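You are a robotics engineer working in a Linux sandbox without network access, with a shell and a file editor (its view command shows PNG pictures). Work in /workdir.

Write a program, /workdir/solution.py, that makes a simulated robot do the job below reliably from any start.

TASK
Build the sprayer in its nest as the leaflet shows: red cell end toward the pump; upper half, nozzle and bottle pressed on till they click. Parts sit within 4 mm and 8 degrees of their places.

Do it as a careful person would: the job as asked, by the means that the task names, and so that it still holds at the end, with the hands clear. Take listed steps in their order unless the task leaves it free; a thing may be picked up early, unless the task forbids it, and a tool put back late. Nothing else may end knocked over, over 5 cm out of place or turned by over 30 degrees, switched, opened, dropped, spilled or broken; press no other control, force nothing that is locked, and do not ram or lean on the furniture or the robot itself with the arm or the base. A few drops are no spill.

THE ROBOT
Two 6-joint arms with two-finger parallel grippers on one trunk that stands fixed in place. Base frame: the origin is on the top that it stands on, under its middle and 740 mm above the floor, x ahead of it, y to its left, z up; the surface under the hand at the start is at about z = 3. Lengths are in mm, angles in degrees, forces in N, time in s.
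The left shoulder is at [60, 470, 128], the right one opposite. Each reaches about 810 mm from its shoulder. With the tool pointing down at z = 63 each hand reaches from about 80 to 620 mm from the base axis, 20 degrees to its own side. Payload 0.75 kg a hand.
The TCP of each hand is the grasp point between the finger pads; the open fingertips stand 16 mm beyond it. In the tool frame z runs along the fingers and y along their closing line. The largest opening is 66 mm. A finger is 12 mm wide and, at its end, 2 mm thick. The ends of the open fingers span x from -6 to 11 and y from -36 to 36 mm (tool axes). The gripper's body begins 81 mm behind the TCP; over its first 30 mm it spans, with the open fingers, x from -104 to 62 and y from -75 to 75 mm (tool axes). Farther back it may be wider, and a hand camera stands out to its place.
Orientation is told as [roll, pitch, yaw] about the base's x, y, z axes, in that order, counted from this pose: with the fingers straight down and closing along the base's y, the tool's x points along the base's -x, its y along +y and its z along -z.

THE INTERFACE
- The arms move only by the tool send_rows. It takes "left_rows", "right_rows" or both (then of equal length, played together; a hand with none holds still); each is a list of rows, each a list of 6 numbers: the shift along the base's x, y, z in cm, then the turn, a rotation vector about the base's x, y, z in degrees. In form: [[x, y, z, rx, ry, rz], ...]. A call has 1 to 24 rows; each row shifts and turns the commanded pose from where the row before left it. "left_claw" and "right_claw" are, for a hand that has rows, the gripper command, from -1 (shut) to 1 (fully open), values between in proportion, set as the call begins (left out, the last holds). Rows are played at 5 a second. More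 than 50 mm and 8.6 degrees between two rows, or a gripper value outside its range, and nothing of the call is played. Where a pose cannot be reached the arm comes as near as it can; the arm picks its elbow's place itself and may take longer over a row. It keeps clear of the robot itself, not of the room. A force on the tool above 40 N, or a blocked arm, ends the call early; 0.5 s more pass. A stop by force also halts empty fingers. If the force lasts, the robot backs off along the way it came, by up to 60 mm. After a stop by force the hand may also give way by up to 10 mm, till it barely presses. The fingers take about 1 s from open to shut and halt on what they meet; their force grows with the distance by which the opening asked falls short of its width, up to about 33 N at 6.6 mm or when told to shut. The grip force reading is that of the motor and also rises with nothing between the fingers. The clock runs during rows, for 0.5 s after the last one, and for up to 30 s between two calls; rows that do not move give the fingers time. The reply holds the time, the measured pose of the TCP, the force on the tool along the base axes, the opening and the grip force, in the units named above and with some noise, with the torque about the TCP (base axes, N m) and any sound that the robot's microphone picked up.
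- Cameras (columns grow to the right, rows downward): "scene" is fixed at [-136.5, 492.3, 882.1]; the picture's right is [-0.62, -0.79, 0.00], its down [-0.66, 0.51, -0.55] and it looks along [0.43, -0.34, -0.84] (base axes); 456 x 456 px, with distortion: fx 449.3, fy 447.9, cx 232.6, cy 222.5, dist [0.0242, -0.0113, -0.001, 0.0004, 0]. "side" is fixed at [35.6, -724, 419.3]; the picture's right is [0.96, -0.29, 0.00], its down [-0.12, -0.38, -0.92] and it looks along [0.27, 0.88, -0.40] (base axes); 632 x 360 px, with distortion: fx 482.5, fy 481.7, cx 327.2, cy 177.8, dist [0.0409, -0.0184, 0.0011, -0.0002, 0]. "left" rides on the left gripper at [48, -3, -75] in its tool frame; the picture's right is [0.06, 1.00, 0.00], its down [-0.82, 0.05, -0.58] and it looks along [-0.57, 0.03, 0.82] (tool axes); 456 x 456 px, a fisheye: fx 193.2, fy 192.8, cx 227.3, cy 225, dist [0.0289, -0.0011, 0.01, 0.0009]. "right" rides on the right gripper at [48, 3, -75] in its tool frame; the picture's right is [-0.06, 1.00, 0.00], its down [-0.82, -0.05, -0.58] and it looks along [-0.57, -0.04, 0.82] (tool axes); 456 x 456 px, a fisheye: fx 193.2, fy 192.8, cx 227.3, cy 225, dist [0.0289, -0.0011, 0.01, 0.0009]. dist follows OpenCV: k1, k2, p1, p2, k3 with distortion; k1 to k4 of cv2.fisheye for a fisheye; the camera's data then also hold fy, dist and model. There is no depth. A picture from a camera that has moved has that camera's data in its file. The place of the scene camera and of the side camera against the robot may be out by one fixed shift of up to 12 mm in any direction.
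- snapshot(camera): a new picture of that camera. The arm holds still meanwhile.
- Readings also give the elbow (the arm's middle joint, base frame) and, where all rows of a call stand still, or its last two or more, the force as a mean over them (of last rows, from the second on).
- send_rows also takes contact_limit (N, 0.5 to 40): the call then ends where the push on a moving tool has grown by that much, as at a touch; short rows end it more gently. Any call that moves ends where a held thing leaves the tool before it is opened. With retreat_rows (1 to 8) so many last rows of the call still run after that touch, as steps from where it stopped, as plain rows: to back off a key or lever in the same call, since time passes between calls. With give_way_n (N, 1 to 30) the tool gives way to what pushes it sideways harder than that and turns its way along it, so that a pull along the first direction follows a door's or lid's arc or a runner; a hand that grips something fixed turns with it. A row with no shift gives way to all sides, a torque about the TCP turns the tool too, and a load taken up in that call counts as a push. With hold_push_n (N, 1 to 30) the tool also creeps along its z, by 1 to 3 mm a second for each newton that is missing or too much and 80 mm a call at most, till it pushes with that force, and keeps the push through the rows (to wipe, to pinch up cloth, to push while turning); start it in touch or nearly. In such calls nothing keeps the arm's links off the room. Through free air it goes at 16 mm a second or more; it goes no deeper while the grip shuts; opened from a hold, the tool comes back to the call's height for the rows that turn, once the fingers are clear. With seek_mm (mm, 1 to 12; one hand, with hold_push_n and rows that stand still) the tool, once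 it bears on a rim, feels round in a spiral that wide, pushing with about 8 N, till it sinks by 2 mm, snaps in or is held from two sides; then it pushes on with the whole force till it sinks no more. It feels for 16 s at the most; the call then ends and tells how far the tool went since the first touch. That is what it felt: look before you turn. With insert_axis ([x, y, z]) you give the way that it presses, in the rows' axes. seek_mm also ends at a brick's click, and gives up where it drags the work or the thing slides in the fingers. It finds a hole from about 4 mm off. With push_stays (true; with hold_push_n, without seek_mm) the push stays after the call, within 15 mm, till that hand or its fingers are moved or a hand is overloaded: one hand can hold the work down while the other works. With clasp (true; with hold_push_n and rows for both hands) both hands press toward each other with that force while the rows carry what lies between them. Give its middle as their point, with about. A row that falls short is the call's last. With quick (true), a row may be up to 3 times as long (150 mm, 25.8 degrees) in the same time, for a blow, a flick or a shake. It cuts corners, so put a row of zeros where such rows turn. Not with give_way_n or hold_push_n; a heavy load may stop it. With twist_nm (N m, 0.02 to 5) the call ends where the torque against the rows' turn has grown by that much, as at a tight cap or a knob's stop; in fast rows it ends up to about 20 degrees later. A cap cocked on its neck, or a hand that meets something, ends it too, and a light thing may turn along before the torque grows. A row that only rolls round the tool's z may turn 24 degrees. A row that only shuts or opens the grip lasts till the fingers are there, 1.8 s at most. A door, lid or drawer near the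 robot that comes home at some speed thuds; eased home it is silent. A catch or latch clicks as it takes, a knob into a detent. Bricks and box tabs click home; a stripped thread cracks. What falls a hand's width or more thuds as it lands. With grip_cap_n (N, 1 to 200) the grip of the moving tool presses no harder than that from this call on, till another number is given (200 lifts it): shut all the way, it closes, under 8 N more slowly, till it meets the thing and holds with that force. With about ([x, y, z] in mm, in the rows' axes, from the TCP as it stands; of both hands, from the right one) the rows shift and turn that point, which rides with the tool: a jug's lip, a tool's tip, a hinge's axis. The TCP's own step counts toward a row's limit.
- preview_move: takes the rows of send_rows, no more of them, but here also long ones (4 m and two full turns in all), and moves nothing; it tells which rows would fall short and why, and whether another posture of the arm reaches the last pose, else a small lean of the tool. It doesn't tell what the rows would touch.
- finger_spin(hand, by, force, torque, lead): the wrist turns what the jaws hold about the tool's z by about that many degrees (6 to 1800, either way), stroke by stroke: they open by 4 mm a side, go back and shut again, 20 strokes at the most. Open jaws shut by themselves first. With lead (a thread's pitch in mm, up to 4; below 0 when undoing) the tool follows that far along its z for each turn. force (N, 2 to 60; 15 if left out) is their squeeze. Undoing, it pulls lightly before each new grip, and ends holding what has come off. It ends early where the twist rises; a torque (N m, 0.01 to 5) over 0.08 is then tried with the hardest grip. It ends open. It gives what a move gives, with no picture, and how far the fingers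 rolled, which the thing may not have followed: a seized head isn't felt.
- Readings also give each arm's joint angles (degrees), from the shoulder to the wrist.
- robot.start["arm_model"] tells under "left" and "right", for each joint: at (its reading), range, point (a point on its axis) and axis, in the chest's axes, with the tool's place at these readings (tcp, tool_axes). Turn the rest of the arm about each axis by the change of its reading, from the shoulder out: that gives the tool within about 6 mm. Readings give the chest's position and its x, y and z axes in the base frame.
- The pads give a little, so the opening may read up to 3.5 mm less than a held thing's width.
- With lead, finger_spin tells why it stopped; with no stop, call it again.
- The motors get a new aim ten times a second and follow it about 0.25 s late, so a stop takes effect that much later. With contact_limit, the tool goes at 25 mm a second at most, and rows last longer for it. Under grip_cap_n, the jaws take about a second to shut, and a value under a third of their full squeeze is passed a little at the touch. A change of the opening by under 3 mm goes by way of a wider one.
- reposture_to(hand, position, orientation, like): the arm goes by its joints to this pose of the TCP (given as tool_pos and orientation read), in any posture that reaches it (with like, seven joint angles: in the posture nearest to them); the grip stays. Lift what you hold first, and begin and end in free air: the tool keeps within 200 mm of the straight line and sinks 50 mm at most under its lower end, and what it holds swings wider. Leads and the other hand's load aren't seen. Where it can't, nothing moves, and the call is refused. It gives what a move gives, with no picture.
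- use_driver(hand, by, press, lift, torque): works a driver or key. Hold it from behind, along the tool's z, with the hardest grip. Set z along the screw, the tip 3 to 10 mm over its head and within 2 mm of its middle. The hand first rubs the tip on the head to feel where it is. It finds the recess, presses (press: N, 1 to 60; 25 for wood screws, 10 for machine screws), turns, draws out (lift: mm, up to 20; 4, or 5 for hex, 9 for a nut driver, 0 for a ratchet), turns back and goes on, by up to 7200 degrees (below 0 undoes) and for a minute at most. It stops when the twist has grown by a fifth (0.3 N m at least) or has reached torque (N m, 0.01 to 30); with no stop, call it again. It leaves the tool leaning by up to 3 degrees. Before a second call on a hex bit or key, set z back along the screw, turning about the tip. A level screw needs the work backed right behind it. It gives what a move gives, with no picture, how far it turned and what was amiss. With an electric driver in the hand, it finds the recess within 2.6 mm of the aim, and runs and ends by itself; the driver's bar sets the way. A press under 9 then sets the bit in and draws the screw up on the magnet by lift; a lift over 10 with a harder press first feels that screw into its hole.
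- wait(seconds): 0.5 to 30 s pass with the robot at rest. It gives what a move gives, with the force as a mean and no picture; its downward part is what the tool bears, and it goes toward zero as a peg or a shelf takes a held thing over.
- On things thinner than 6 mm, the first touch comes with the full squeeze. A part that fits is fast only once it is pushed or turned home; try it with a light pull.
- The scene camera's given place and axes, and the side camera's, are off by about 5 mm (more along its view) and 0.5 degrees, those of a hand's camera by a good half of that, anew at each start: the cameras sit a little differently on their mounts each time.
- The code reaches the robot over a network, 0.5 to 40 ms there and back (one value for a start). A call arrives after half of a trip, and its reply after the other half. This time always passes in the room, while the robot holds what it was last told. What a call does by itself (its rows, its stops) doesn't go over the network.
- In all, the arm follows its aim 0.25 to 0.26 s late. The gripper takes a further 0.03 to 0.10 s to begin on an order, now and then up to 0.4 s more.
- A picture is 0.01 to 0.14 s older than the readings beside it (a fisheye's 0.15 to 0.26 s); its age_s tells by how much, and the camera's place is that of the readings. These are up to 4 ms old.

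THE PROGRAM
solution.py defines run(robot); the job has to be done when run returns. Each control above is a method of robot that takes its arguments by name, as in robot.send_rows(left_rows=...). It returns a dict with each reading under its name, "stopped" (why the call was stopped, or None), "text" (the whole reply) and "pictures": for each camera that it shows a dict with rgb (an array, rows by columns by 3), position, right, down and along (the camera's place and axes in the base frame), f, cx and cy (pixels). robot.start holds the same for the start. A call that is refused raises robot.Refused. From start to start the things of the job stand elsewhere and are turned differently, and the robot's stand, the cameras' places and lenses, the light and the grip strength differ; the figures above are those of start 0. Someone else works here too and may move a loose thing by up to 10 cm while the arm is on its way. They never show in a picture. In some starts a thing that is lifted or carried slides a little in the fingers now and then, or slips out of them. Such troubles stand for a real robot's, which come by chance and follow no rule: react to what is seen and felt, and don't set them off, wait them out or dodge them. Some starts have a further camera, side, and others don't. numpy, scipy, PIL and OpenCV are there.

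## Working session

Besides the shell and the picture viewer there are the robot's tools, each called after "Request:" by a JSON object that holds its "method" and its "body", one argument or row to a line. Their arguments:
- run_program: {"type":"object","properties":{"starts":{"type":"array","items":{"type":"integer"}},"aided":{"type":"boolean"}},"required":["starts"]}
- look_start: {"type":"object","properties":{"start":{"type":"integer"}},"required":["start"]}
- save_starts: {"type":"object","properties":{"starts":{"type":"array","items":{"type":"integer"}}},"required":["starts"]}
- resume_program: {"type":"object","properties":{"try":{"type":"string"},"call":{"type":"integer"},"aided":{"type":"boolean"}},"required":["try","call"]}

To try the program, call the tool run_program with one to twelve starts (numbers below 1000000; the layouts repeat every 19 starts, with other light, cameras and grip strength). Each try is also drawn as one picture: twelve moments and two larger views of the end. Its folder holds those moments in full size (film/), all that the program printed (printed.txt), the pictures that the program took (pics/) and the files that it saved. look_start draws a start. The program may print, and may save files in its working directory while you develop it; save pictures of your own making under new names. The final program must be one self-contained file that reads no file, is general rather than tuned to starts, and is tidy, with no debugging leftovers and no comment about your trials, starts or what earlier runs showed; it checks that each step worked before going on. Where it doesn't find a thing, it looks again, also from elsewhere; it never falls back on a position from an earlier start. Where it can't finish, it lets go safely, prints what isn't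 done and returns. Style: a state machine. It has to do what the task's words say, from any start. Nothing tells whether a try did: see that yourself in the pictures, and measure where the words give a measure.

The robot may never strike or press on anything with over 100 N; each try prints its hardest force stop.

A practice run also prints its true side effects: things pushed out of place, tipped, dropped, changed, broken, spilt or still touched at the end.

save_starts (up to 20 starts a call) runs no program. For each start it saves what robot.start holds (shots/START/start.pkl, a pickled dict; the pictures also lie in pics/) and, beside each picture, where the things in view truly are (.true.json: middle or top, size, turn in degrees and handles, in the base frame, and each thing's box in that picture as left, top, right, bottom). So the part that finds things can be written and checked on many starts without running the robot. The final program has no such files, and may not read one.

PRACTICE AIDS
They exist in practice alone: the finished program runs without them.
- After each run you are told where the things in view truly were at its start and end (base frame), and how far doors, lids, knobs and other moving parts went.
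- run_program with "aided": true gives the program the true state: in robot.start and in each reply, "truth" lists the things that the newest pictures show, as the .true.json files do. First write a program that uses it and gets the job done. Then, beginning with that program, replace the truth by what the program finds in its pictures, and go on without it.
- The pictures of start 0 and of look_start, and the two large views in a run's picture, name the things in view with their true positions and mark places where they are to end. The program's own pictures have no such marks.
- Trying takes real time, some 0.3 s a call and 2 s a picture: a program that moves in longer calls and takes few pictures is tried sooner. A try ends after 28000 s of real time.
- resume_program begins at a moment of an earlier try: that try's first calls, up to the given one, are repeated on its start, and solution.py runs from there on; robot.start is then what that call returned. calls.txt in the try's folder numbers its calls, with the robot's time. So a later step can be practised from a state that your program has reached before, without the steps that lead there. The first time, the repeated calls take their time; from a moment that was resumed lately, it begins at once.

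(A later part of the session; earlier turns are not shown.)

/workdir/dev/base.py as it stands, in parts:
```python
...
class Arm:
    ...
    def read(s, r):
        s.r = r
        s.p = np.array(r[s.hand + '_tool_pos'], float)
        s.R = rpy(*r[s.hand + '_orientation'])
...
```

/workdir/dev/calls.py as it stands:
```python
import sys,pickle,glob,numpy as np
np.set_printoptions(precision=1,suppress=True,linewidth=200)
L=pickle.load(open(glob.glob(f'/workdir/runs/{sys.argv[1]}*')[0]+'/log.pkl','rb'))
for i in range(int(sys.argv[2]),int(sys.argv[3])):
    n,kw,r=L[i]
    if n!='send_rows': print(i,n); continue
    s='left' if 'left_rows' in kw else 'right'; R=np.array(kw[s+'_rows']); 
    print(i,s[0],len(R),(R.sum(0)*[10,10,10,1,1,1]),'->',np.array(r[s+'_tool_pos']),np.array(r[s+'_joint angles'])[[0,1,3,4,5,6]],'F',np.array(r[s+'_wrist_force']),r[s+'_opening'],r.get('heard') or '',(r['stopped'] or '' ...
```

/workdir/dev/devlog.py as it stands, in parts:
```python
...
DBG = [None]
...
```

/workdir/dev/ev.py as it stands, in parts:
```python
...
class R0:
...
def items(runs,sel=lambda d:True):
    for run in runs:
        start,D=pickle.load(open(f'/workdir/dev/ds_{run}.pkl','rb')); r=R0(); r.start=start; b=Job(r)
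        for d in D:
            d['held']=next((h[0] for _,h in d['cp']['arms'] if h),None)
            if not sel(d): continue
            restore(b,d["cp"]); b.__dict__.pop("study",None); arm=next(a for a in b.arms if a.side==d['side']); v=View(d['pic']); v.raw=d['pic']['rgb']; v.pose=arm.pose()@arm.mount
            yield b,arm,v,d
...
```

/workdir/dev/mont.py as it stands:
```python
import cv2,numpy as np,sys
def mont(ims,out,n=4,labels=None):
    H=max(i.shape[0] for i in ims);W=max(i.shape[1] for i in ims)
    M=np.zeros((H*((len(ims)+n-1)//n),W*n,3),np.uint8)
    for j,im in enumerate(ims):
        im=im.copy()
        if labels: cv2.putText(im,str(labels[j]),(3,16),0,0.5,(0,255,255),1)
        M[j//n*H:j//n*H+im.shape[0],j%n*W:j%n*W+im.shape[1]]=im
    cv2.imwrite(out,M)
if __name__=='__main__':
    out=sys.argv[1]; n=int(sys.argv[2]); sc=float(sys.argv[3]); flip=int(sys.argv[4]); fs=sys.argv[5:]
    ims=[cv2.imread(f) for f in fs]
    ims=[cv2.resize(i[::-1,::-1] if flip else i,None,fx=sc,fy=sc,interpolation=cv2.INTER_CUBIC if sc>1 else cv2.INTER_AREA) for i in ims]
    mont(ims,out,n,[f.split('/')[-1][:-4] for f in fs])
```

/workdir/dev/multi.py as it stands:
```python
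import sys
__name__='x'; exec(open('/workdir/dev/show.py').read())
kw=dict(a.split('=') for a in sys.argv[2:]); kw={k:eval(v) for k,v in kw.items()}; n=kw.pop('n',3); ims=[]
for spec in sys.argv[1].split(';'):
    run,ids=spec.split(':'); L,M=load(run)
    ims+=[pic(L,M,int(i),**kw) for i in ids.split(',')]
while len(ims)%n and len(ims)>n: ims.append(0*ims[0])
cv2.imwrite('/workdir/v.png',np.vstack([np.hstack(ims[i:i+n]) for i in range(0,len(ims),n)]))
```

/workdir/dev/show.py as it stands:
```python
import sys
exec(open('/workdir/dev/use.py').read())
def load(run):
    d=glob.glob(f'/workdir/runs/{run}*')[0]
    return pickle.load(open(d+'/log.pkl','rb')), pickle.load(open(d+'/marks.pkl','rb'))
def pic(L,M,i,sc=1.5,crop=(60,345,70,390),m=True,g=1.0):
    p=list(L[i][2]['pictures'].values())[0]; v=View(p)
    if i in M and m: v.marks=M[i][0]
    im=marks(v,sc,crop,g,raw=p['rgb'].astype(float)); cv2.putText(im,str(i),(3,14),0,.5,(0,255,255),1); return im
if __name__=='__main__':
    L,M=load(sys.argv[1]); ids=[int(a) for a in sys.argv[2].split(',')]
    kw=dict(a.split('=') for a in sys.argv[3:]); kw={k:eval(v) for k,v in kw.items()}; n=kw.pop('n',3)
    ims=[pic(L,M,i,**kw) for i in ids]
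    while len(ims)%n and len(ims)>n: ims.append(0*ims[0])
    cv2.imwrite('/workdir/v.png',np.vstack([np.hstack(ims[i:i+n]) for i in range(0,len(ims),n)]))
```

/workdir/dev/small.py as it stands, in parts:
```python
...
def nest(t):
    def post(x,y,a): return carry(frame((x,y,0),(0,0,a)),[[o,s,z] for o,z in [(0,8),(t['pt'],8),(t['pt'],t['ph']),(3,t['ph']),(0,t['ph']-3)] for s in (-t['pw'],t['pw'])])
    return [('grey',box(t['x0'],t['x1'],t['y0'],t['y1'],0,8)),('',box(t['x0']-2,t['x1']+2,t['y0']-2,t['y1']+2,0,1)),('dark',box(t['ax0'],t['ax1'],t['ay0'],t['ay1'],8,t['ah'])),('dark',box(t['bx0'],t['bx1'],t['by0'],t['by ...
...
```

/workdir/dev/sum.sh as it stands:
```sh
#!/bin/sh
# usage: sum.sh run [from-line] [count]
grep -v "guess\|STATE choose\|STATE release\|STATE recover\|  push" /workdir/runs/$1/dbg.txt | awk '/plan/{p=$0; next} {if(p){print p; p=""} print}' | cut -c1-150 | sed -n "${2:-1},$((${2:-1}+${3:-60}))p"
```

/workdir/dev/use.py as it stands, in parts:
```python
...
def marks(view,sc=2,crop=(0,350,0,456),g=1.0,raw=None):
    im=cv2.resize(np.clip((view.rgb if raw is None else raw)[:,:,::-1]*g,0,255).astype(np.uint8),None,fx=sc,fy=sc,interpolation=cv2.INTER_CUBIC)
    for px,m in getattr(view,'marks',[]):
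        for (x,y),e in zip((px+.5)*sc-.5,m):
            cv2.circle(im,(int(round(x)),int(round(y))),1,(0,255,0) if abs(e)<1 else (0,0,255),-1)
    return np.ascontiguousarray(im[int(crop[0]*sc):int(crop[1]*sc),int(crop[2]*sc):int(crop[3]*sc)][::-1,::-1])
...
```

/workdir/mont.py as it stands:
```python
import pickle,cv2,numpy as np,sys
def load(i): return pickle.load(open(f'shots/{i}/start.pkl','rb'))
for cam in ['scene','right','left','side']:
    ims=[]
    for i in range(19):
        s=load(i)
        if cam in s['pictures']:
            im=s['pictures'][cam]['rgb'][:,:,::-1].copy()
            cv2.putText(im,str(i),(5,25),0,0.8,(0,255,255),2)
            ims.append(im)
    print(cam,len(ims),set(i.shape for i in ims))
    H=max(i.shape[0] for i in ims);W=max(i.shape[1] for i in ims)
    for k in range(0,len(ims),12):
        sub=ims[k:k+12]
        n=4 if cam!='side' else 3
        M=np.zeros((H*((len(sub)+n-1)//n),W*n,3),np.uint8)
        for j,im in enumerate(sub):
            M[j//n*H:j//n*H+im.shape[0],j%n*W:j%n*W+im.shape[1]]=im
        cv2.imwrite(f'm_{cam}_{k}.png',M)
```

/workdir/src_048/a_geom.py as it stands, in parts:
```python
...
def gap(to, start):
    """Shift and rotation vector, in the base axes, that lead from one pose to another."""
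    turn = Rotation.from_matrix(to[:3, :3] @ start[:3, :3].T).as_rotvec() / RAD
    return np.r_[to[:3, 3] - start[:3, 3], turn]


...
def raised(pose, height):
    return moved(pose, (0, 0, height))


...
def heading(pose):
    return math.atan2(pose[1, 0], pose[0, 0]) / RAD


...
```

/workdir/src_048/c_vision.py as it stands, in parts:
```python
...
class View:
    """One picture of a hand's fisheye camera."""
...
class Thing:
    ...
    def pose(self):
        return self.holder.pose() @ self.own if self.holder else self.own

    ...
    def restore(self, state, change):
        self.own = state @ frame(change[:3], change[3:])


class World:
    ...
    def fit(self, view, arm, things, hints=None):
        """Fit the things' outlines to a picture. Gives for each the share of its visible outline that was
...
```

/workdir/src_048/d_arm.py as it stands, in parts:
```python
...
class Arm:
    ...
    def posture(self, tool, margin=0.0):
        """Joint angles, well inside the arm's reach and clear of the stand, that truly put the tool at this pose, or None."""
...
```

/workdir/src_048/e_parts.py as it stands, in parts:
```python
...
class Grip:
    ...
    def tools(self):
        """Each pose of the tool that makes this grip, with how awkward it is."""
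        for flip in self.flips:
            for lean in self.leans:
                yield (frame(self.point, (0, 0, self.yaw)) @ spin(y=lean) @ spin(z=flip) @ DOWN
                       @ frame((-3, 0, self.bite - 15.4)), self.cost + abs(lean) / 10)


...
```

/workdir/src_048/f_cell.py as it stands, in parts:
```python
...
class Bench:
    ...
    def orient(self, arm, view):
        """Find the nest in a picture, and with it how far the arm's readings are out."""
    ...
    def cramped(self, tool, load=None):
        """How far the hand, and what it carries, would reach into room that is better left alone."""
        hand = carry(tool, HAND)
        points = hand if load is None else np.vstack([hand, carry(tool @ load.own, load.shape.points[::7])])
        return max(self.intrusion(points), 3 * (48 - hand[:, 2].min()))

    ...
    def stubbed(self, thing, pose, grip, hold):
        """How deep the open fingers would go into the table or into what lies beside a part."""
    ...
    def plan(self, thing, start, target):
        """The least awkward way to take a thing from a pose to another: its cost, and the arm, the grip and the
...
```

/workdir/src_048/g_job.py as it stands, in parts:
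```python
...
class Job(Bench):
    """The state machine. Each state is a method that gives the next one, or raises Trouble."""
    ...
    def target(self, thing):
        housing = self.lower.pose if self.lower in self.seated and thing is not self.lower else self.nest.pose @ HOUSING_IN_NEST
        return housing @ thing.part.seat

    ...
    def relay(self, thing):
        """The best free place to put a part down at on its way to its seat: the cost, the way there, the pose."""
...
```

View /workdir/v.png

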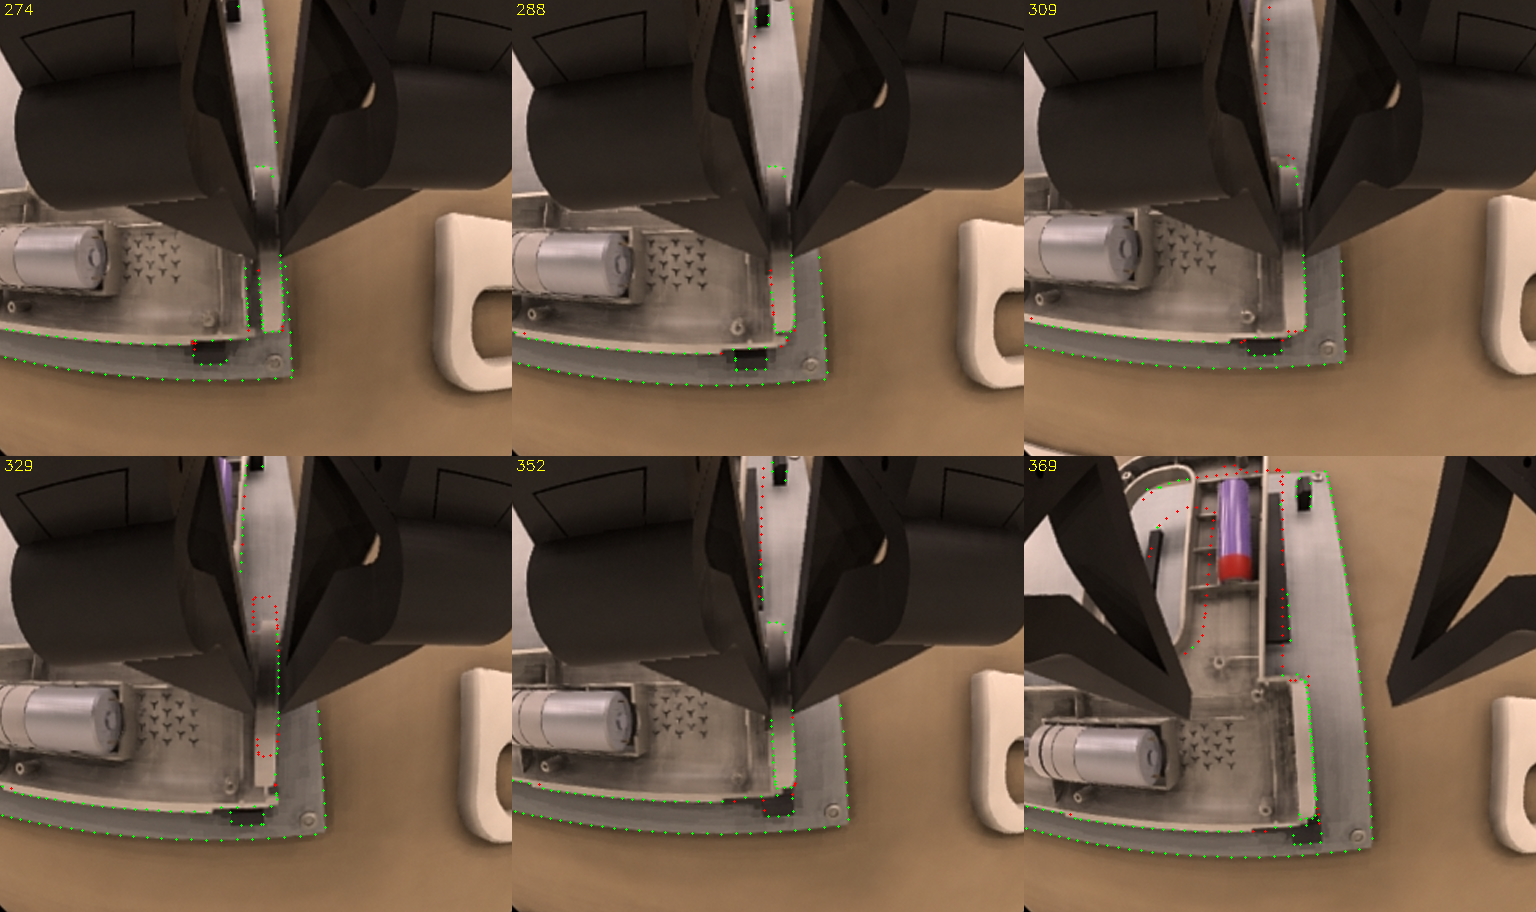

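```bash
cd /workdir && grep -n "STATE slot" runs/048_start61/dbg.txt; dev/sum.sh 048_start61 1 400 | grep -n "switch panel" | head -5; awk '/STATE slot switch/{f=1} f{print; n++} n>45{exit}' runs/048_start61/dbg.txt | cut -c1-170
```

```text
141:STATE slot collar call 175
165:STATE slot muzzle plate call 210
198:STATE slot switch panel call 269
215:STATE slot switch panel call 333
258:STATE slot collar call 393
304:STATE slot muzzle plate call 482
143:STATE fetch switch panel call 259
144:   plan switch panel 3.1 right [ 0  0 11] 7 lean 20
145:   look 261 r nest 0.94/0.34 lower half 1.00/0.19 switch panel 1.00/1.00
146:   look 263 r nest 0.97/0.27 lower half 1.00/0.16 switch panel 0.98/1.00
149:   gripped switch panel 4.7 [ 1.1 -1.  -0.5 -0.   0.4  0.3]
STATE slot switch panel call 269
   look 271 r nest 0.99/0.27 lower half 0.88/0.29 switch panel 0.79/0.53
   look 274 r nest 0.96/0.24 lower half 0.89/0.22 switch panel 0.93/0.53
   settle 4 [-0.2 -0.6  0.7 -0.   0.2  0.1]
   touch 9.0 F 0.6 9.83 lag 1.5
   look 288 r nest 1.00/0.20 lower half 0.57/0.23 switch panel 0.83/0.53
   settle 9 [ 1.7 -0.8 -0.5  1.5  4.6  0.6]
   touch 10.4 F -0.9 11.06 lag 1.9
   look 309 r nest 0.96/0.17 lower half 0.19/0.24 switch panel 0.75/0.35
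   felt -2.18 -0.52
   offset switch panel [ 2.4  2.4 -2.2 -1.7 -5.8  0. ] T [295, 79, 25] -1 90 [6, 45]
   look 311 r nest 1.00/0.19 lower half 0.31/0.24 switch panel 0.95/0.53
   settle 9 [ 1.1 -0.1 -0.2  1.1  0.8  0.3]
   touch 4.5 F -1.6 8.14 lag 1.7
   look 329 r nest 1.00/0.18 lower half 0.82/0.25 switch panel 0.34/0.69
SETBACK the switch panel does not lie in the fingers as it should
STATE recover switch panel call 329
STATE slot switch panel call 333
   widened lower half 0 [0.43 0.33] [0.92 0.34]
   look 335 r nest 0.91/0.24 lower half 0.92/0.34 switch panel 0.97/0.51
   look 338 r nest 0.98/0.21 lower half 0.92/0.20 switch panel 0.98/0.55
   settle 4 [-0.  -0.2 -0.4  0.5 -0.3  0.3]
   touch 10.0 F -1.4 7.0 lag 1.4
   look 352 r nest 0.96/0.21 lower half 0.17/0.26 switch panel 0.93/0.55
   settle 5 [-0.4  0.6  0.4  0.2  0.4  0. ]
   touch 8.6 F -0.3 6.36 lag 1.7
   look 364 r nest 0.95/0.19 lower half 0.13/0.28 switch panel 0.80/0.36
   felt -2.82 0.12
   offset switch panel [-0.4 -1.  -2.1 -0.2 -0.8 -0.4] T [292, 68, 25] 0 89 [7, 43]
STATE release switch panel call 364
STATE check switch panel call 368
   look 369 r nest 0.94/0.38 lower half 0.39/0.65 switch panel 0.83/0.60
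   offset switch panel [-0.2 -1.5 -0.8 -0.   0.1 -0.1] T [293, 68, 25] 0 90 [8, 42]
STATE choose switch panel call 369
STATE inspect upper half call 369
   look 371 r nest 0.78/0.39 lower half 0.27/0.81 cell 0.65/1.00 pump 0.51/1.00 collar 0.16/0.98
   offset cell [ 0.  -2.2 -0.3  0.   0.6 -1.3] T [198, 46, 41] -90 10 [30, 52]
   widened collar 0 [0.06 1.  ] [0.85 0.98]
   look 373 r nest 0.80/0.45 lower half 0.53/0.70 pump 0.39/0.96 collar 0.85/0.98 muzzle plate 0.39/0.58
   offset collar [ 3.3 -7.8  4.7 -0.  -0.9  0.6] T [269, -92, 35] -90 80 [19, 50]
   widened muzzle plate 0 [0.03 0.29] [0.74 0.53]
   look 377 l nest 0.86/0.59 lower half 0.32/0.75 pump 0.60/0.96 collar 0.08/0.94 muzzle plate 0.74/0.53
   offset pump [ 0.1  2.   1.3 -0.  -0.1 -0.3] T [295, -38, 30] -90 10 [16, 44]
   offset muzzle plate [-2.7 -4.1  5.2  6.1  0.5  0.1] T [295, -133, 31] 0 90 [10, 52]
SETBACK the muzzle plate has left its seat
STATE recover muzzle plate call 377
```

```bash
cd /workdir && grep -n "SETBACK" runs/048_start57/dbg.txt | head -3; awk '/STATE fetch pump|STATE move_aside pump/{f=1} f{print; n++} n>42{exit}' runs/048_start57/dbg.txt | cut -c1-150; echo ------; grep -v guess runs/048_start49/dbg.txt | awk '/STATE find upper/{f=1} f{print; n++} n>12{exit}' | cut -c1-150; tail -22 runs/048_start49/dbg.txt | cut -c1-150
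```

```text
94:SETBACK the pump is not where it was
106:SETBACK the pump is not where it was
121:SETBACK the pump is not where it was
STATE move_aside pump call 42
   plan pump 2.0 right [0 0 0] 9 lean 2
   plan pump 2.0 right [0 0 0] 9 lean 2
   plan pump 2.0 right [0 0 0] 9 lean 2
   plan pump 2.0 right [0 0 0] 9 lean 2
   plan pump 2.0 right [0 0 0] 9 lean 2
   plan pump 2.0 right [0 0 0] 9 lean 2
   plan pump 2.0 right [0 0 0] 9 lean 2
   look 44 r nest 0.00/0.30 pump 0.01/1.00
SETBACK the pump is not where it was
STATE recover pump call 44
STATE choose pump call 48
STATE find pump call 48
   look 50 r nest 0.88/0.54
   guess 50 upper half 0.44 [285. -66.   8.] -91 0.28/0.68 mark 2.2
   guess 50 pump 0.92 [ 348. -115.   12.] -12 0.84/1.00 mark 1.3
STATE choose pump call 50
STATE move_aside pump call 50
   plan pump 1.1 right [0 0 0] 9 lean 1
   plan pump 1.1 right [0 0 0] 9 lean 1
   look 52 r nest 0.00/0.31 pump 0.01/1.00
SETBACK the pump is not where it was
STATE recover pump call 52
STATE choose pump call 54
STATE find pump call 54
   look 56 r nest 0.91/0.55
   guess 56 upper half 0.43 [285. -64.   8.] -93 0.26/0.57 mark 2.1
   guess 56 pump 0.92 [ 348. -115.   12.] -12 0.86/1.00 mark 1.2
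STATE choose pump call 56
STATE move_aside pump call 56
   plan pump 1.4 right [0 0 0] 9 lean 2
   plan pump 1.4 right [0 0 0] 9 lean 2
   plan pump 1.4 right [0 0 0] 9 lean 2
   plan pump 1.4 right [0 0 0] 9 lean 2
   plan pump 1.4 right [0 0 0] 9 lean 2
   look 58 r nest 0.00/0.30 pump 0.22/1.00
SETBACK the pump is not where it was
STATE recover pump call 58
STATE choose pump call 60
STATE find pump call 60
   look 62 r nest 0.89/0.54
   guess 62 upper half 0.44 [285. -66.   8.] -91 0.29/0.72 mark 2.2
   guess 62 pump 0.91 [ 348. -115.   12.] -12 0.86/1.00 mark 1.1
------
STATE find upper half call 371
   look 373 l 
STATE choose upper half call 373
STATE fetch upper half call 373
SETBACK the upper half lies where no hand can take it
STATE recover upper half call 373
STATE choose upper half call 375
STATE find upper half call 375
   look 377 l nest 0.82/0.08
STATE choose upper half call 377
STATE fetch upper half call 377
SETBACK the upper half lies where no hand can take it
STATE recover upper half call 377
STATE choose upper half call 393
STATE fetch upper half call 393
SETBACK the upper half lies where no hand can take it
STATE recover upper half call 393
STATE choose upper half call 395
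STATE find upper half call 395
   look 397 l nest 1.00/0.07
   guess 397 upper half 0.66 [486. 235.   0.] -179 0.89/0.97 mark 5.0
STATE choose upper half call 397
STATE fetch upper half call 397
SETBACK the upper half lies where no hand can take it
STATE recover upper half call 397
STATE choose upper half call 399
STATE find upper half call 399
   look 401 l 
   guess 401 upper half 0.65 [486. 235.   0.] -179 0.87/0.96 mark 5.4
STATE choose upper half call 401
STATE fetch upper half call 401
SETBACK the upper half lies where no hand can take it
STATE give_up upper half call 401
STATE withdraw upper half call 401
END calls 404 real 816 cpu 244
```

```bash
cd /workdir && dev/sum.sh 048_start55 1 75; ls dev/ds_048*
```

```text
STATE take_bearings nest call 0
   orient right 0.84 0.97 0.84 [340.87  29.45]
   orient left 0.66 0.92 0.79 [340.23  31.2 ]
STATE find lower half call 4
   look 7 l nest 0.52/0.31
STATE find cell call 7
   look 9 l nest 0.90/0.79
   look 12 r nest 0.85/0.29
STATE move_aside pump call 12
   plan pump 0.2 left [0 0 0] 9 lean 0
   look 15 l nest 0.91/0.42 pump 0.81/0.96
   look 17 l nest 0.88/0.36 pump 0.74/1.00
   settle 2 [-0.1 -0.1  1.5  0.7 -0.1  0.2]
   settle 3 [-0.2 -0.1  0.7 -0.2 -0.7 -0.1]
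   gripped pump 22.9 [ 1.   0.2  1.2 -0.3 -0.6 -0.1]
   look 27 l nest 0.90/0.38 pump 0.68/0.80
STATE park pump call 27
CUT left stopped in row 24 (left hand): the held thing left the tool; the commanded pose is now the measured one []
SETBACK the left arm was stopped: stopped in row 24 (left hand): the held thing left the tool; the commanded pose is now the measured one
STATE find pump call 31
   look 34 r nest 1.00/0.63
STATE move_aside pump call 34
   plan pump 0.0 right [0 0 0] 9 lean 1
   look 36 r nest 0.99/0.51 pump 0.83/1.00
   look 38 r nest 0.96/0.47 pump 0.81/1.00
   settle 0 [ 0.4 -0.2  3.2  0.  -0.4 -0.2]
   settle 2 [ 0.6  0.3  0.8  0.3 -0.5 -0.1]
   gripped pump 22.9 [-0.4 -0.3 -0.8  0.1 -0.5  0.1]
   look 45 r nest 0.98/0.45 pump 0.73/0.82
STATE park pump call 45
   look 47 r nest 0.98/0.39 pump 0.78/0.82
   settle 0 [ 0.6  0.1 -1.2 -0.5  0.1 -0.1]
   touch 7.5 F 2.2 5.56 lag 1.2
STATE find upper half call 55
   look 58 l nest 0.48/0.32
   look 60 l nest 0.70/0.32
   look 62 l 
STATE fetch lower half call 62
   plan lower half 1.0 left [-66.   74.3  -6.5] 9 lean 7
   look 64 l lower half 0.88/0.71
   look 66 l lower half 0.79/0.63
   settle 1 [-0.3 -0.7 -0.4 -0.3 -0.1  0.2]
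   settle 0 [ 0.5  0.5  0.   0.2  0.  -0.3]
   gripped lower half 34.6 [-0.1  0.5  0.2 -0.2  0.1  0.2]
   look 72 l lower half 0.77/0.58
STATE lay lower half call 72
   widened lower half 0 [0.53 0.57] [0.74 0.56]
   look 74 l nest 0.82/0.19 lower half 0.74/0.56
   look 77 l nest 0.95/0.11 lower half 0.77/0.55
   settle 0 [ 0.2 -0.9  2.  -0.3 -0.2  0.1]
   look 79 l nest 0.86/0.13 lower half 0.79/0.56
   settle 3 [ 0.1 -0.3  0.6 -0.1  0.2 -0.1]
   touch 6.4 F -4.3 8.32 lag 1.3
   look 91 l nest 0.96/0.10 lower half 0.77/0.55
   offset lower half [ 0.8 -0.5  1.1 -0.1 -0.2  0. ] T [335, 29, 18] -90 0 [8, 28]
STATE check lower half call 95
   look 97 l nest 0.84/0.54 lower half 0.93/0.93
   offset lower half [ 0.6 -0.9  1.8  0.1 -0.5 -0.1] T [335, 29, 18] -90 0 [8, 28]
STATE fetch cell call 97
   plan cell 0.3 right [0 0 0] 9 lean 4
STATE move_aside cell call 97
   plan cell 0.3 right [0 0 0] 9 lean 4
   look 101 r nest 0.92/0.43 lower half 1.00/0.31 cell 0.97/1.00
   look 103 r nest 0.80/0.22 lower half 0.93/0.25 cell 0.93/1.00
   settle 2 [ 1.   0.4  2.2  0.3 -1.4 -0.2]
   settle 3 [-0.8 -0.4  0.6  0.2 -0.9 -0.3]
   gripped cell 12.7 [-0.8  0.2 -0.8  0.1  0.9  0.3]
   look 113 r nest 0.91/0.31 lower half 0.86/0.30 cell 0.89/0.60
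STATE park cell call 113
   look 117 r nest 0.41/0.05 lower half 0.44/0.27 cell 0.89/0.62
   settle 1 [-0.2  0.6  0.5  0.  -0.6  0.1]
   touch 4.5 F 2.6 6.18 lag 1.1
STATE fetch cell call 124
   plan cell 0.1 left [0 0 0] 9 lean 0
   look 127 l nest 0.74/0.09 lower half 0.31/0.37 cell 0.78/1.00
   look 129 l nest 0.63/0.04 lower half 0.08/0.19 cell 0.77/1.00
dev/ds_048_start57.pkl
dev/ds_048_start61.pkl
```

```bash
cd /workdir && python dev/multi.py "048_start57:44,50,52" sc=1.0 n=3; python dev/calls.py 048_start57 42 53 | cut -c1-220; dev/sum.sh 048_start55 76 50
```

```text
42 snapshot
43 r 21 [-36.5 -38.8 -17.3  -4.3  -4.1 119.8] -> [ 347.4 -116.9   66.8] [  51.7   23.9   88.    -2.2   67.9 -116.9] F [ 0.9 -0.2  3.2] 42.0  
44 snapshot
45 l 3 [0. 0. 0. 0. 0. 0.] -> [248.3 383.8 174. ] [ 26.  -28.8 127.6  -1.4  80.4  29.5] F [ 2.2 -1.3 -0.2] 65.4  
46 r 3 [0. 0. 0. 0. 0. 0.] -> [ 347.3 -117.2   66.3] [  51.7   23.9   88.    -2.2   67.9 -116.9] F [0.7 0.9 2.2] 42.0  
47 r 3 [ 1.7  2.2 23.8  1.3 -1.   0.3] -> [ 346.9 -117.4   74.4] [  51.8   23.3   87.3   -2.2   69.3 -117.1] F [ 1.5  0.6 -4.6] 42.0  
48 r 3 [-0. -0.  0.  0. -0.  0.] -> [ 347.1 -117.3   74.8] [  51.8   23.3   87.3   -2.2   69.3 -117.1] F [ 0.4  0.8 -4. ] 42.0  
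49 r 21 [  42.    30.3   69.6    2.1    3.4 -120. ] -> [389.8 -84.9 155.9] [49.4 31.9 57.2  0.2 91.5 -0.8] F [-6.1 -7.1 -2.6] 66.2  
50 snapshot
51 r 20 [-42.4 -29.8 -88.6  -4.7  -4.  117.5] -> [ 349.4 -116.4   73.6] [  51.4   23.7   86.8   -1.7   69.2 -115.2] F [-0.1  0.6  1.6] 41.8  
52 snapshot
   look 129 l nest 0.63/0.04 lower half 0.08/0.19 cell 0.77/1.00
   settle 2 [-1.1 -0.8  0.7  0.4  0.2 -0. ]
   settle 3 [ 0.1 -0.7  1.2 -0.9  0.1  0.1]
   gripped cell 12.9 [ 0.2 -0.1  1.   0.1 -0.9  0. ]
   widened lower half 0 [0.56 0.45] [0.71 0.45]
   look 139 l nest 0.88/0.08 lower half 0.71/0.45 cell 0.86/0.62
STATE bed cell call 139
   look 141 l nest 0.85/0.18 lower half 0.83/0.53 cell 0.86/0.60
   look 144 l nest 0.66/0.14 lower half 0.78/0.45 cell 0.90/0.60
   settle 2 [-0.2 -0.3 -0.3 -0.5  0.1 -0.2]
   touch 3.9 F -2.2 1.05 lag 0.7
STATE check cell call 152
   look 153 l nest 0.88/0.28 lower half 0.82/0.67 cell 0.97/1.00
   widened cell 0 [0.69 1.  ] [0.9 1. ]
   look 155 l nest 0.69/0.44 lower half 0.77/0.89 cell 0.90/1.00
   offset cell [ 0.7 -1.2 -1.8 -0.  -0.   2. ] T [295, 111, 23] -88 0 [16, 30]
STATE fetch pump call 155
   plan pump 0.1 left [0 0 0] 9 lean 0
   look 157 l nest 0.74/0.25 lower half 0.88/0.50 pump 0.87/1.00
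   look 159 l nest 0.92/0.17 lower half 0.90/0.42 pump 0.76/1.00
   settle 0 [ 0.5  0.6  1.2 -0.6 -0.1  0.4]
   settle 1 [-0.2 -0.7  0.9 -0.4  0.2  0. ]
   gripped pump 23.0 [ 0.1 -0.3 -0.2  0.2 -0.3 -0. ]
   look 165 l nest 0.97/0.13 lower half 0.90/0.48 pump 0.86/0.75
STATE bed pump call 165
CUT left stopped in row 8 (left hand): the held thing left the tool; the commanded pose is now the measured one []
SETBACK the left arm was stopped: stopped in row 8 (left hand): the held thing left the tool; the commanded pose is now the measured one
STATE find pump call 169
   look 171 l nest 0.81/0.52 lower half 0.92/0.82
   look 173 l nest 0.88/0.44 lower half 0.86/0.83
   look 175 l nest 0.89/0.64 lower half 0.91/0.99
   look 178 r nest 0.87/0.31 lower half 0.85/0.70
   look 180 r nest 0.98/0.62 lower half 0.75/0.52
   look 182 r nest 0.77/0.46 lower half 0.90/0.66
   look 185 l nest 0.78/0.58 lower half 0.81/0.75
   look 187 l nest 0.69/0.16 lower half 0.61/0.57
   look 190 r nest 0.86/0.42 lower half 0.65/0.68
   look 193 l nest 0.91/0.29 lower half 0.80/0.27
   look 195 l 
   look 197 l nest 0.65/0.61 lower half 0.60/0.95
   look 200 r nest 0.74/0.57 lower half 0.70/0.73
   look 202 r nest 0.73/0.28 lower half 0.68/0.21
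   look 204 l nest 1.00/0.09
   look 206 l 
   look 208 r nest 0.60/0.22
   look 210 r nest 1.00/0.16
   look 212 l nest 0.92/0.36 lower half 0.86/0.79
   look 214 l nest 0.86/0.33 lower half 0.88/0.81
   look 217 r nest 0.91/0.35 lower half 0.79/0.59
   look 219 r nest 0.95/0.53 lower half 0.72/0.87
   look 221 r nest 0.96/0.20 lower half 0.64/0.51
```

View /workdir/v.png

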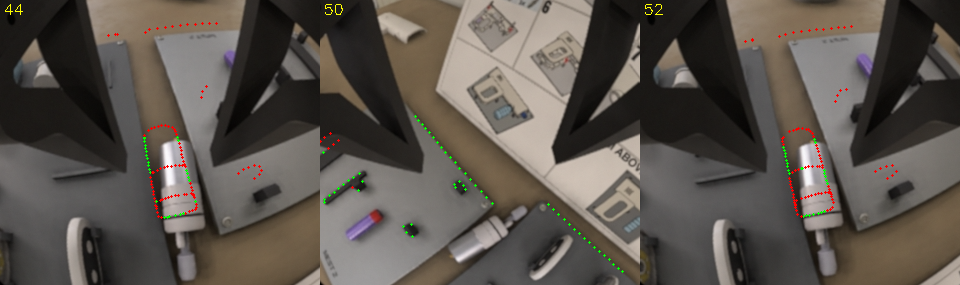

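```bash
cd /workdir && cat dev/ev.py dev/ev6.py dev/dataset.py; head -30 runs/048_start57/dbg.txt | cut -c1-140
```

```text
exec(open('/workdir/dev/use.py').read()); exec(open('/workdir/dev/devlog.py').read())
DBG[0]=False
def study(): pass
class R0:
    log=[0]; Refused=KeyError
    def note(s,v): pass
def items(runs,sel=lambda d:True):
    for run in runs:
        start,D=pickle.load(open(f'/workdir/dev/ds_{run}.pkl','rb')); r=R0(); r.start=start; b=Job(r)
        for d in D:
            d['held']=next((h[0] for _,h in d['cp']['arms'] if h),None)
            if not sel(d): continue
            restore(b,d["cp"]); b.__dict__.pop("study",None); arm=next(a for a in b.arms if a.side==d['side']); v=View(d['pic']); v.raw=d['pic']['rgb']; v.pose=arm.pose()@arm.mount
            yield b,arm,v,d
RUNS=[f'044_start{s}' for s in (30,31,33,34,35,36,37)]
exec(open('/workdir/dev/ev.py').read())
kw=dict(a.split('=') for a in sys.argv[2:]); kw={k:eval(v) for k,v in kw.items()}; n=kw.pop('n',3); ims=[]
for spec in sys.argv[1].split(';'):
    run,ids=spec.split(':'); ids=[int(i) for i in ids.split(',')]
    for b,arm,v,d in items([run if '_' in run else '046_start'+run],lambda d:d['i'] in ids):
        T=[b.things[n_] for n_ in d['things']]
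        F=[t for t in dict.fromkeys([b.nest]+[b.lower]*(b.lower in b.seated)+T) if t.known]
        S=b.world.fit(v,arm,F); print(run,d['i'],{t.name:np.round(S[t],2) for t in F})
        im=marks(v,kw.get('sc',1.5),kw.get('crop',(60,345,70,390)),kw.get('g',1.0),raw=v.raw.astype(float)); cv2.putText(im,'%s:%d'%(run,d['i']),(3,14),0,.5,(0,255,255),1); ims.append(im)
while len(ims)%n and len(ims)>n: ims.append(0*ims[0])
cv2.imwrite('/workdir/v.png',np.vstack([np.hstack(ims[i:i+n]) for i in range(0,len(ims),n)]))
"""replay a run with the same source; dump the world before each study"""
exec(open('/workdir/dev/use.py').read()); exec(open('/workdir/dev/devlog.py').read())
class Tape:
    Refused=KeyError
    def __init__(s,L): s.L=L; s.start=L[0][2]; s.i=0
    def __getattr__(s,name):
        def f(**kw):
            s.i+=1; assert s.L[s.i][0]==name,(s.i,name); return s.L[s.i][2]
        return f
DBG[0]=False
run_=sys.argv[1]; L=pickle.load(open(glob.glob(f'/workdir/runs/{run_}*')[0]+'/log.pkl','rb'))
R=Log(Tape(L)); b=Job(R); out=[]; old=b.study
def study(arm,view,*things):
    i=len(R.log)-1; keep=R.cps.get(i); checkpoint(b,'choose'); cp=R.cps.pop(i)
    out.append(dict(run=run_,i=i,cp=cp,side=arm.side,pic=R.log[i][2]['pictures'][arm.side],things=[t.name for t in things],truth=R.truth()))
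    return old(arm,view,*things)
b.study=study
try: b.run()
except Exception as e: print('stopped',repr(e))
print(run_,len(out),R._r.i,len(L)); pickle.dump((L[0][2],out),open(f'/workdir/dev/ds_{run_}.pkl','wb'))
STATE take_bearings nest call 0
   orient right 0.71 0.8 0.81 [273.42  26.8 ]
   orient left 0.61 0.94 0.8 [278.4   23.57]
STATE choose nest call 12
STATE find lower half call 12
   look 15 l nest 0.96/0.30
   guess 15 pump 0.86 [206. 300.  11.] -68 0.52/1.00 mark 0.1
   guess 15 pump 0.86 [206. 303.  13.] 113 0.39/1.00 mark 0.1
   guess 15 pump 0.82 [209. 276.  13.] -155 0.55/1.00 mark -0.0
   guess 15 pump 0.82 [208. 274.  10.] 25 0.42/1.00 mark 0.1
   guess 15 pump 0.76 [197. 311.  13.] -69 0.50/1.00 mark 0.0
   guess 15 pump 0.76 [197. 314.  10.] 109 0.57/1.00 mark -0.0
   guess 15 pump 0.76 [216. 313.  14.] 113 0.40/1.00 mark -0.0
   guess 15 pump 0.76 [216. 314.  12.] -69 0.36/1.00 mark 0.0
   guess 15 pump 0.74 [198. 252.  11.] 112 0.34/1.00 mark 0.0
   guess 15 pump 0.74 [198. 252.  11.] -66 0.30/1.00 mark -0.2
   guess 15 pump 0.71 [177. 364.  12.] -152 0.48/1.00 mark 0.1
   guess 15 pump 0.71 [178. 364.  11.] 29 0.31/1.00 mark 0.0
   guess 15 upper half 0.71 [210. 284.   0.] 22 0.42/0.81 mark 0.4
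   guess 15 upper half 0.69 [497. 391.   1.] 5 0.89/0.49 mark nan
   guess 15 upper half 0.43 [133. 292.  -0.] -71 0.31/0.56 mark 0.4
   guess 15 lower half 0.69 [208. 286.  21.] 22 0.89/0.78 mark 3.1
STATE choose lower half call 15
STATE find cell call 15
   look 17 l nest 0.92/0.69
   guess 17 pump 0.86 [ 350. -114.   12.] -8 0.87/1.00 mark 0.9
   guess 17 pump 0.86 [ 351. -116.   10.] 174 0.42/1.00 mark 0.0
   guess 17 pump 0.62 [ 380. -118.   10.] -176 0.36/1.00 mark -0.1
   guess 17 pump 0.62 [ 380. -119.    9.] 2 0.33/1.00 mark -0.0
   guess 17 pump 0.62 [ 334. -113.   14.] -9 0.50/0.94 mark -0.0
```

```bash
cd /workdir && python dev/calls.py 048_start57 1 13 | cut -c1-150; for r in runs/04[468]_start*; do echo -n "$(grep -m1 'STATE choose' $r/dbg.txt | awk '{print $NF}') "; done; echo; cat > /tmp/t.py <<'E'
exec(open('/workdir/dev/ev.py').read())
for b,arm,v,d in items(['048_start57'],lambda d:d['i'] in (44,50)):
    print(d['i'],arm.error.round(1),np.sqrt(np.diag(b.world.cov)[arm.slot]).round(1), gap(arm.mount,arm.told_mount).round(1), arm.fingers.own[:3,3])
    DBG[0]=None
    p=arm.pose(); b.orient(arm,v); print(gap(arm.pose(),p).round(1),arm.error.round(1))
E
python /tmp/t.py; cat dev/use.py
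```

```text
1 reposture_to
2 snapshot
3 reposture_to
4 snapshot
5 r 5 [-32.3  -0.2   1.7   0.2   0.    0. ] -> [315.7 -64.5 201.3] [57.8 27.7 55.7  0.  99.7 57.4] F [ 6.8 10.2  3.3] 65.8  
6 snapshot
7 r 4 [-30.2   0.6  -5.1  -0.6   0.4   0. ] -> [284.9 -63.1 196.5] [60.9 24.4 61.9  0.3 97.3 60.5] F [5.4 9.6 2.3] 65.8  
8 snapshot
9 r 4 [-30.1   0.6  -2.5  -0.1   0.3   0.1] -> [254.2 -63.3 194.7] [64.2 21.1 67.4  0.5 95.2 63.8] F [5.3 9.5 3.3] 65.8  
10 snapshot
11 r 4 [-29.9  -0.2  -1.4  -0.    0.1  -0. ] -> [223.8 -63.5 194.3] [67.8 18.3 71.7  0.6 93.6 67.2] F [ 4.2 10.2  1.7] 65.8  
12 snapshot
4 4 4 4 4 4 4 4 4 4 4 4 4 4 4 7 4 4 4 4 4 4 4 4 4 4 4 12 4 4 4 4 
44 [ 0.4 -0.1  0.6 -0.2 -0.8  0.1 -0.4  0.2 -0.   0.   0.1 -0. ] [0.3 0.5 0.8 0.3 0.6 0.5 1.2 1.2 1.2 0.4 0.4 0.4] [0. 0. 0. 0. 0. 0.] [0. 0. 0.]
   orient right 0.45 0.0 0.3 [279.45  23.35]
[0. 0. 0. 0. 0. 0.] [ 0.4 -0.1  0.6 -0.2 -0.8  0.1 -0.4  0.2 -0.   0.   0.1 -0. ]
50 [ 0.4 -0.1  0.6 -0.2 -0.8  0.1 -0.1  0.  -0.   0.   0.  -0. ] [0.3 0.5 0.8 0.3 0.6 0.5 1.2 1.2 1.2 0.4 0.4 0.4] [0. 0. 0. 0. 0. 0.] [0. 0. 0.]
   orient right 0.53 0.88 0.54 [279.38  23.3 ]
[-2.2  1.  -0.3  0.2  0.2 -0. ] [ 0.5 -0.2  0.8 -0.2 -0.9  0.2 -1.3  0.6 -0.3  0.2  0.2 -0. ]
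import sys,pickle,glob,os
sys.path.insert(0,'/workdir/dev')
for f in sorted(glob.glob('/workdir/src/[a-h]_*.py')): exec(compile(open(f).read(),f,'exec'))
from mont import mont
np.set_printoptions(precision=2,suppress=True,linewidth=180)
class Fake:
    def __init__(s,start): s.start=start
def marks(view,sc=2,crop=(0,350,0,456),g=1.0,raw=None):
    im=cv2.resize(np.clip((view.rgb if raw is None else raw)[:,:,::-1]*g,0,255).astype(np.uint8),None,fx=sc,fy=sc,interpolation=cv2.INTER_CUBIC)
    for px,m in getattr(view,'marks',[]):
        for (x,y),e in zip((px+.5)*sc-.5,m):
            cv2.circle(im,(int(round(x)),int(round(y))),1,(0,255,0) if abs(e)<1 else (0,0,255),-1)
    return np.ascontiguousarray(im[int(crop[0]*sc):int(crop[1]*sc),int(crop[2]*sc):int(crop[3]*sc)][::-1,::-1])
def session(*runs):
    out=[]
    for run in runs:
        d=glob.glob(f'/workdir/runs/{run:03d}_*')[0]; L=pickle.load(open(d+'/log.pkl','rb'))
        for tag,side,i,pose,mount,op in pickle.load(open(d+'/shots.pkl','rb')):
            p=L[i][2]['pictures'][side]; v=View(p); v.raw=p['rgb']; v.pose=pose; v.prior=pose.copy(); v.tag=tag; v.id=f'{run}.{i}'; v.mount=mount; v.opening=op; out.append(v)
    return out
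def crop(v,centre,half,size=300,g=1.0,up=(0,0,1),fn=None):
    """perspective crop looking at centre, half = mm"""
    eye=v.pose[:3,3]; d=unit(np.asarray(centre,float)-eye); up=np.array(up,float)
    if abs(d@up)>0.95: up=np.array([1.,0,0])
    r=unit(np.cross(d,up)); u=np.cross(r,d); s=(np.arange(size)+.5)/size*2*half-half
    P=np.asarray(centre,float)+s[None,:,None]*r-s[:,None,None]*u
    im=cv2.remap(v.raw,v.pixels(P).astype(np.float32),None,cv2.INTER_CUBIC); im=np.ascontiguousarray(np.clip(im[:,:,::-1]*g,0,255).astype(np.uint8))
    if fn is not None:
        Q=fn(v)-eye; Q=Q/(Q@d)[:,None]*norm(centre-eye)
        for x,y in np.c_[Q@r+half,half-Q@u]*size/2/half-.5:
            if 0<=x<size-1 and 0<=y<size-1: im[int(round(y)),int(round(x))]=(0,0,255)
    return im
def ortho(v,F,x0,x1,y0,y1,res,g=1.0):
    xs=x1-(np.arange(int((x1-x0)*res))+.5)/res; ys=y1-(np.arange(int((y1-y0)*res))+.5)/res
    X,Y=np.meshgrid(xs,ys,indexing='ij'); P=carry(F,np.stack([X,Y,0*X],-1))
    return np.clip(cv2.remap(v.raw,v.pixels(P).astype(np.float32),None,cv2.INTER_CUBIC)*g,0,255).astype(np.uint8)
from vis0 import grid
```

```bash
cd /workdir && cat > /tmp/t.py <<'E'
exec(open('/workdir/dev/ev.py').read())
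ims=[]
for d in sorted(glob.glob('/workdir/runs/04[468]_start*')):
    L=pickle.load(open(d+'/log.pkl','rb')); r=R0(); r.start=L[0][2]; b=Job(r); s=os.path.basename(d)
    for arm in b.arms:
        v=View(L[0][2]['pictures'][arm.side]); v.raw=L[0][2]['pictures'][arm.side]['rgb']
        sc=b.world.fit(v,arm,[arm.fingers])[arm.fingers]
        s+=' | %.2f %s'%(sc[0],arm.fingers.own[:3,3].round(1))
        if sc[0]<0.8: ims.append(marks(v,1.5,(120,345,40,416),raw=v.raw.astype(float)))
    print(s)
while len(ims)%2: ims.append(0*ims[0])
cv2.imwrite('/workdir/v.png',np.vstack([np.hstack(ims[i:i+2]) for i in range(0,len(ims),2)]))
E
python /tmp/t.py
```

```text
044_start30 | 1.00 [ 5.8 -0.9 -1.8] | 0.98 [0.2 1.3 1.7]
044_start31 | 0.97 [ 3.2  2.1 -0.3] | 1.00 [-1.4 -0.5  1.3]
044_start32 | 1.00 [-5.6 -1.5  3. ] | 0.98 [-1.1 -0.9  2.6]
044_start33 | 0.99 [-0.7 -0.9  2. ] | 1.00 [ 1.  -2.1  4.4]
044_start34 | 1.00 [-1.2  1.9 -0. ] | 1.00 [-0.7 -0.  -2.3]
044_start35 | 1.00 [-1.6 -3.   2.3] | 1.00 [ 0.  -1.4  3.1]
044_start36 | 0.99 [ 0.3 -0.3  1.8] | 1.00 [ 4.2 -2.8 -1.6]
044_start37 | 1.00 [ 4.4 -1.3 -2.5] | 1.00 [1.2 2.6 3.9]
046_start38 | 0.99 [ 2.3  0.2 -1.6] | 1.00 [-0.1  3.7 -0.7]
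046_start39 | 1.00 [ 3.   3.7 -4.3] | 1.00 [ 0.4 -1.   2.7]
046_start40 | 1.00 [ 4.4 -1.9 -3.9] | 0.99 [-2.4  2.   3.7]
046_start41 | 1.00 [-1.9  0.9 -0.5] | 1.00 [-3.1  0.1  1.9]
046_start42 | 1.00 [ 3.9 -4.4 -4.9] | 0.99 [1.8 2.4 3.3]
046_start43 | 0.97 [-1.   0.8  0.1] | 0.96 [ 2.3  1.8 -6. ]
046_start44 | 1.00 [ 1.5 -2.7 -1.9] | 0.94 [1.  0.2 0.1]
046_start45 | 1.00 [-1.2 -2.   2.8] | 1.00 [ 2.2  1.2 -0.1]
046_start46 | 0.99 [ 3.2 -2.9 -2.5] | 0.93 [ 1.2 -0.9 -0.8]
046_start47 | 1.00 [-2.5  1.9  0.3] | 1.00 [-3.2  0.7  8.6]
046_start51 | 0.99 [-1.3  4.3 -0.7] | 1.00 [-2.6  3.1  5. ]
046_start54 | 0.97 [-2.  -1.5  1.3] | 1.00 [-2.3  1.8  2.6]
048_start48 | 0.95 [-2.8  1.   0.6] | 0.97 [ 1.4 -2.7  4.2]
048_start49 | 1.00 [ 2.2 -0.7 -1.6] | 1.00 [ 2.6  0.7 -1.8]
048_start50 | 1.00 [-0.8 -1.3  0.7] | 1.00 [-3.  -1.2  3.6]
048_start52 | 1.00 [ 2.6  2.  -0.2] | 1.00 [-3.2 -1.5  9.6]
048_start53 | 0.98 [-2.1 -3.3  3.3] | 1.00 [2.6 1.4 0.2]
048_start55 | 0.97 [0.  0.1 0.1] | 1.00 [ 0.2  3.  -3. ]
048_start56 | 1.00 [-0.9 -3.8 -0.7] | 1.00 [-1.5 -1.3  6. ]
048_start57 | 1.00 [ 2.6  1.1 -3.8] | 0.17 [2.6 1.6 1.3]
048_start58 | 1.00 [ 3.3  0.2 -1.3] | 0.98 [ 1.4 -4.3  2.4]
048_start59 | 1.00 [0.5 1.9 0.3] | 1.00 [-1.7  0.8 -0.2]
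048_start60 | 0.98 [ 0.7 -2.7  4.4] | 1.00 [1.9 2.2 1. ]
048_start61 | 1.00 [ 0.7 -2.8 -0.3] | 1.00 [ 3.  -2.2 -0.1]
```

View /workdir/v.png

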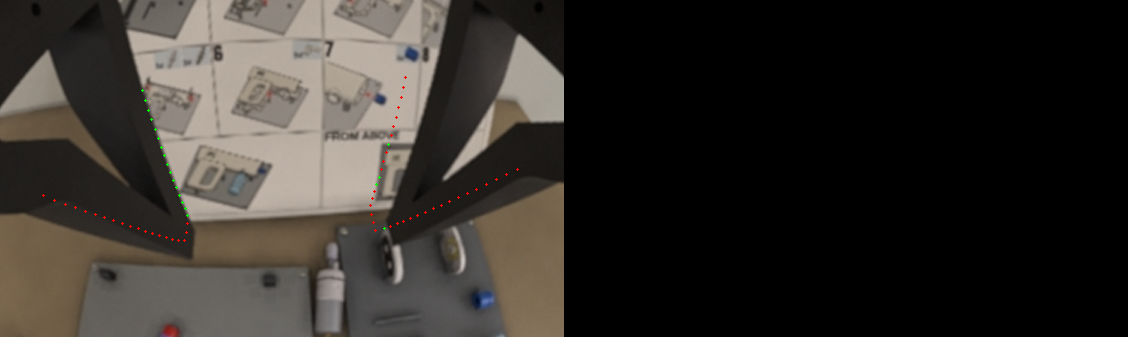

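```bash
cd /workdir && grep -n "upper half" runs/048_start49/dbg.txt | grep -v "guess.* 0\.[0-4][0-9]/\|SETBACK\|STATE" | head -8 | cut -c1-150; grep -n "STATE.*upper" runs/048_start49/dbg.txt | head -8; grep "plan upper" runs/044_start30/dbg.txt | head -3; python - <<'E'
import pickle
for r in ('048_start49','044_start30'):
    L=pickle.load(open(f'/workdir/runs/{r}/log.pkl','rb')); last=None
    for i,l in enumerate(L):
        for t in (l[2] or {}).get('truth',[]):
            if 'upper' in t['name'] and (t['centre'],t['yaw'])!=last: last=(t['centre'],t['yaw']); print(r,i,last)
        if i>380: break
E
ls runs/048_start49 runs/048_start49/film
```

```text
20:   guess 7 upper half 0.51 [487. 230.   1.] -179 0.82/0.78 mark 5.8
23:   guess 7 upper half 0.42 [361.  59.   8.] 0 0.59/0.43 mark 5.2
115:   guess 43 upper half 0.47 [328. 273.   1.] -5 0.69/0.30 mark 0.8
178:   guess 54 upper half 0.66 [485. 234.   1.] -179 0.95/0.90 mark 5.4
581:   guess 373 upper half 0.65 [485. 236.   0.] -179 0.86/0.95 mark 5.1
589:   guess 377 upper half 0.66 [485. 235.   0.] -179 0.88/0.97 mark 4.8
597:   guess 381 upper half 0.67 [486. 235.   1.] -179 0.89/0.97 mark 4.9
605:   guess 385 upper half 0.66 [486. 235.   0.] -179 0.88/0.96 mark 5.0
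568:STATE inspect upper half call 367
574:STATE choose upper half call 369
575:STATE fetch upper half call 369
577:STATE recover upper half call 369
578:STATE choose upper half call 371
579:STATE find upper half call 371
582:STATE choose upper half call 373
583:STATE fetch upper half call 373
048_start49 0 ([544.0, 236.0, 10.0], 91.0)
044_start30 0 ([544.0, 235.0, 10.0], 91.0)
runs/048_start49:
calls.txt
cps.pkl
dbg.txt
film
film.png
log.pkl
marks.pkl
pics
printed.txt
solution.py

runs/048_start49/film:
00_0s.png
01_24s.png
02_50s.png
03_93s.png
04_120s.png
05_153s.png
06_197s.png
07_250s.png
08_313s.png
09_432s.png
10_556s.png
11_732s.png
```

```bash
cd /workdir && grep -n "upper" runs/044_start30/dbg.txt | grep -v guess | head -12 | cut -c1-150; cat > /tmp/t.py <<'E'
exec(open('/workdir/dev/ev.py').read())
L=pickle.load(open('/workdir/runs/048_start49/log.pkl','rb')); r=R0(); r.start=L[0][2]; b=Job(r)
cps=pickle.load(open('/workdir/runs/048_start49/cps.pkl','rb')); k=[i for i in cps if i>=369][0]; print(k,cps[k]['tag']); restore(b,cps[k])
t=b.upper; t.known=True; print(t.pose[:3,3],heading(t.pose),b.nest.own[:3,3], b.arms[0].error.round(1))
DBG[0]=None
print(b.plan(t,t.pose,b.target(t))[0], b.relay(t)[0])
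for grip in t.part.grips:
    for hold,cost in grip.tools():
        tool=t.pose@hold
        q=b.arms[0].posture(tool,3)
        if q is not None and cost+b.cramped(tool)/4<14: print(grip.point,round(cost,1),'cr',round(b.cramped(tool),1),round(b.cramped(b.target(t)@hold),1),'st',round(b.stubbed(t,t.pose,grip,hold),1),q.round(), b.arms[0].posture(raised(tool,20),1) is not None, b.arms[0].posture(b.target(t)@hold,3))
E
python /tmp/t.py; cp runs/048_start49/film/00_0s.png v.png
```

```text
369 recover
[484.17 234.66   0.82] -178.70306775698796 [287.54  29.24   0.  ] [-1.4 -0.2  0.4  3.3 -0.4  0.7  0.2  0.5 -0.7 -0.1  0.2 -0.1]
12 12
```

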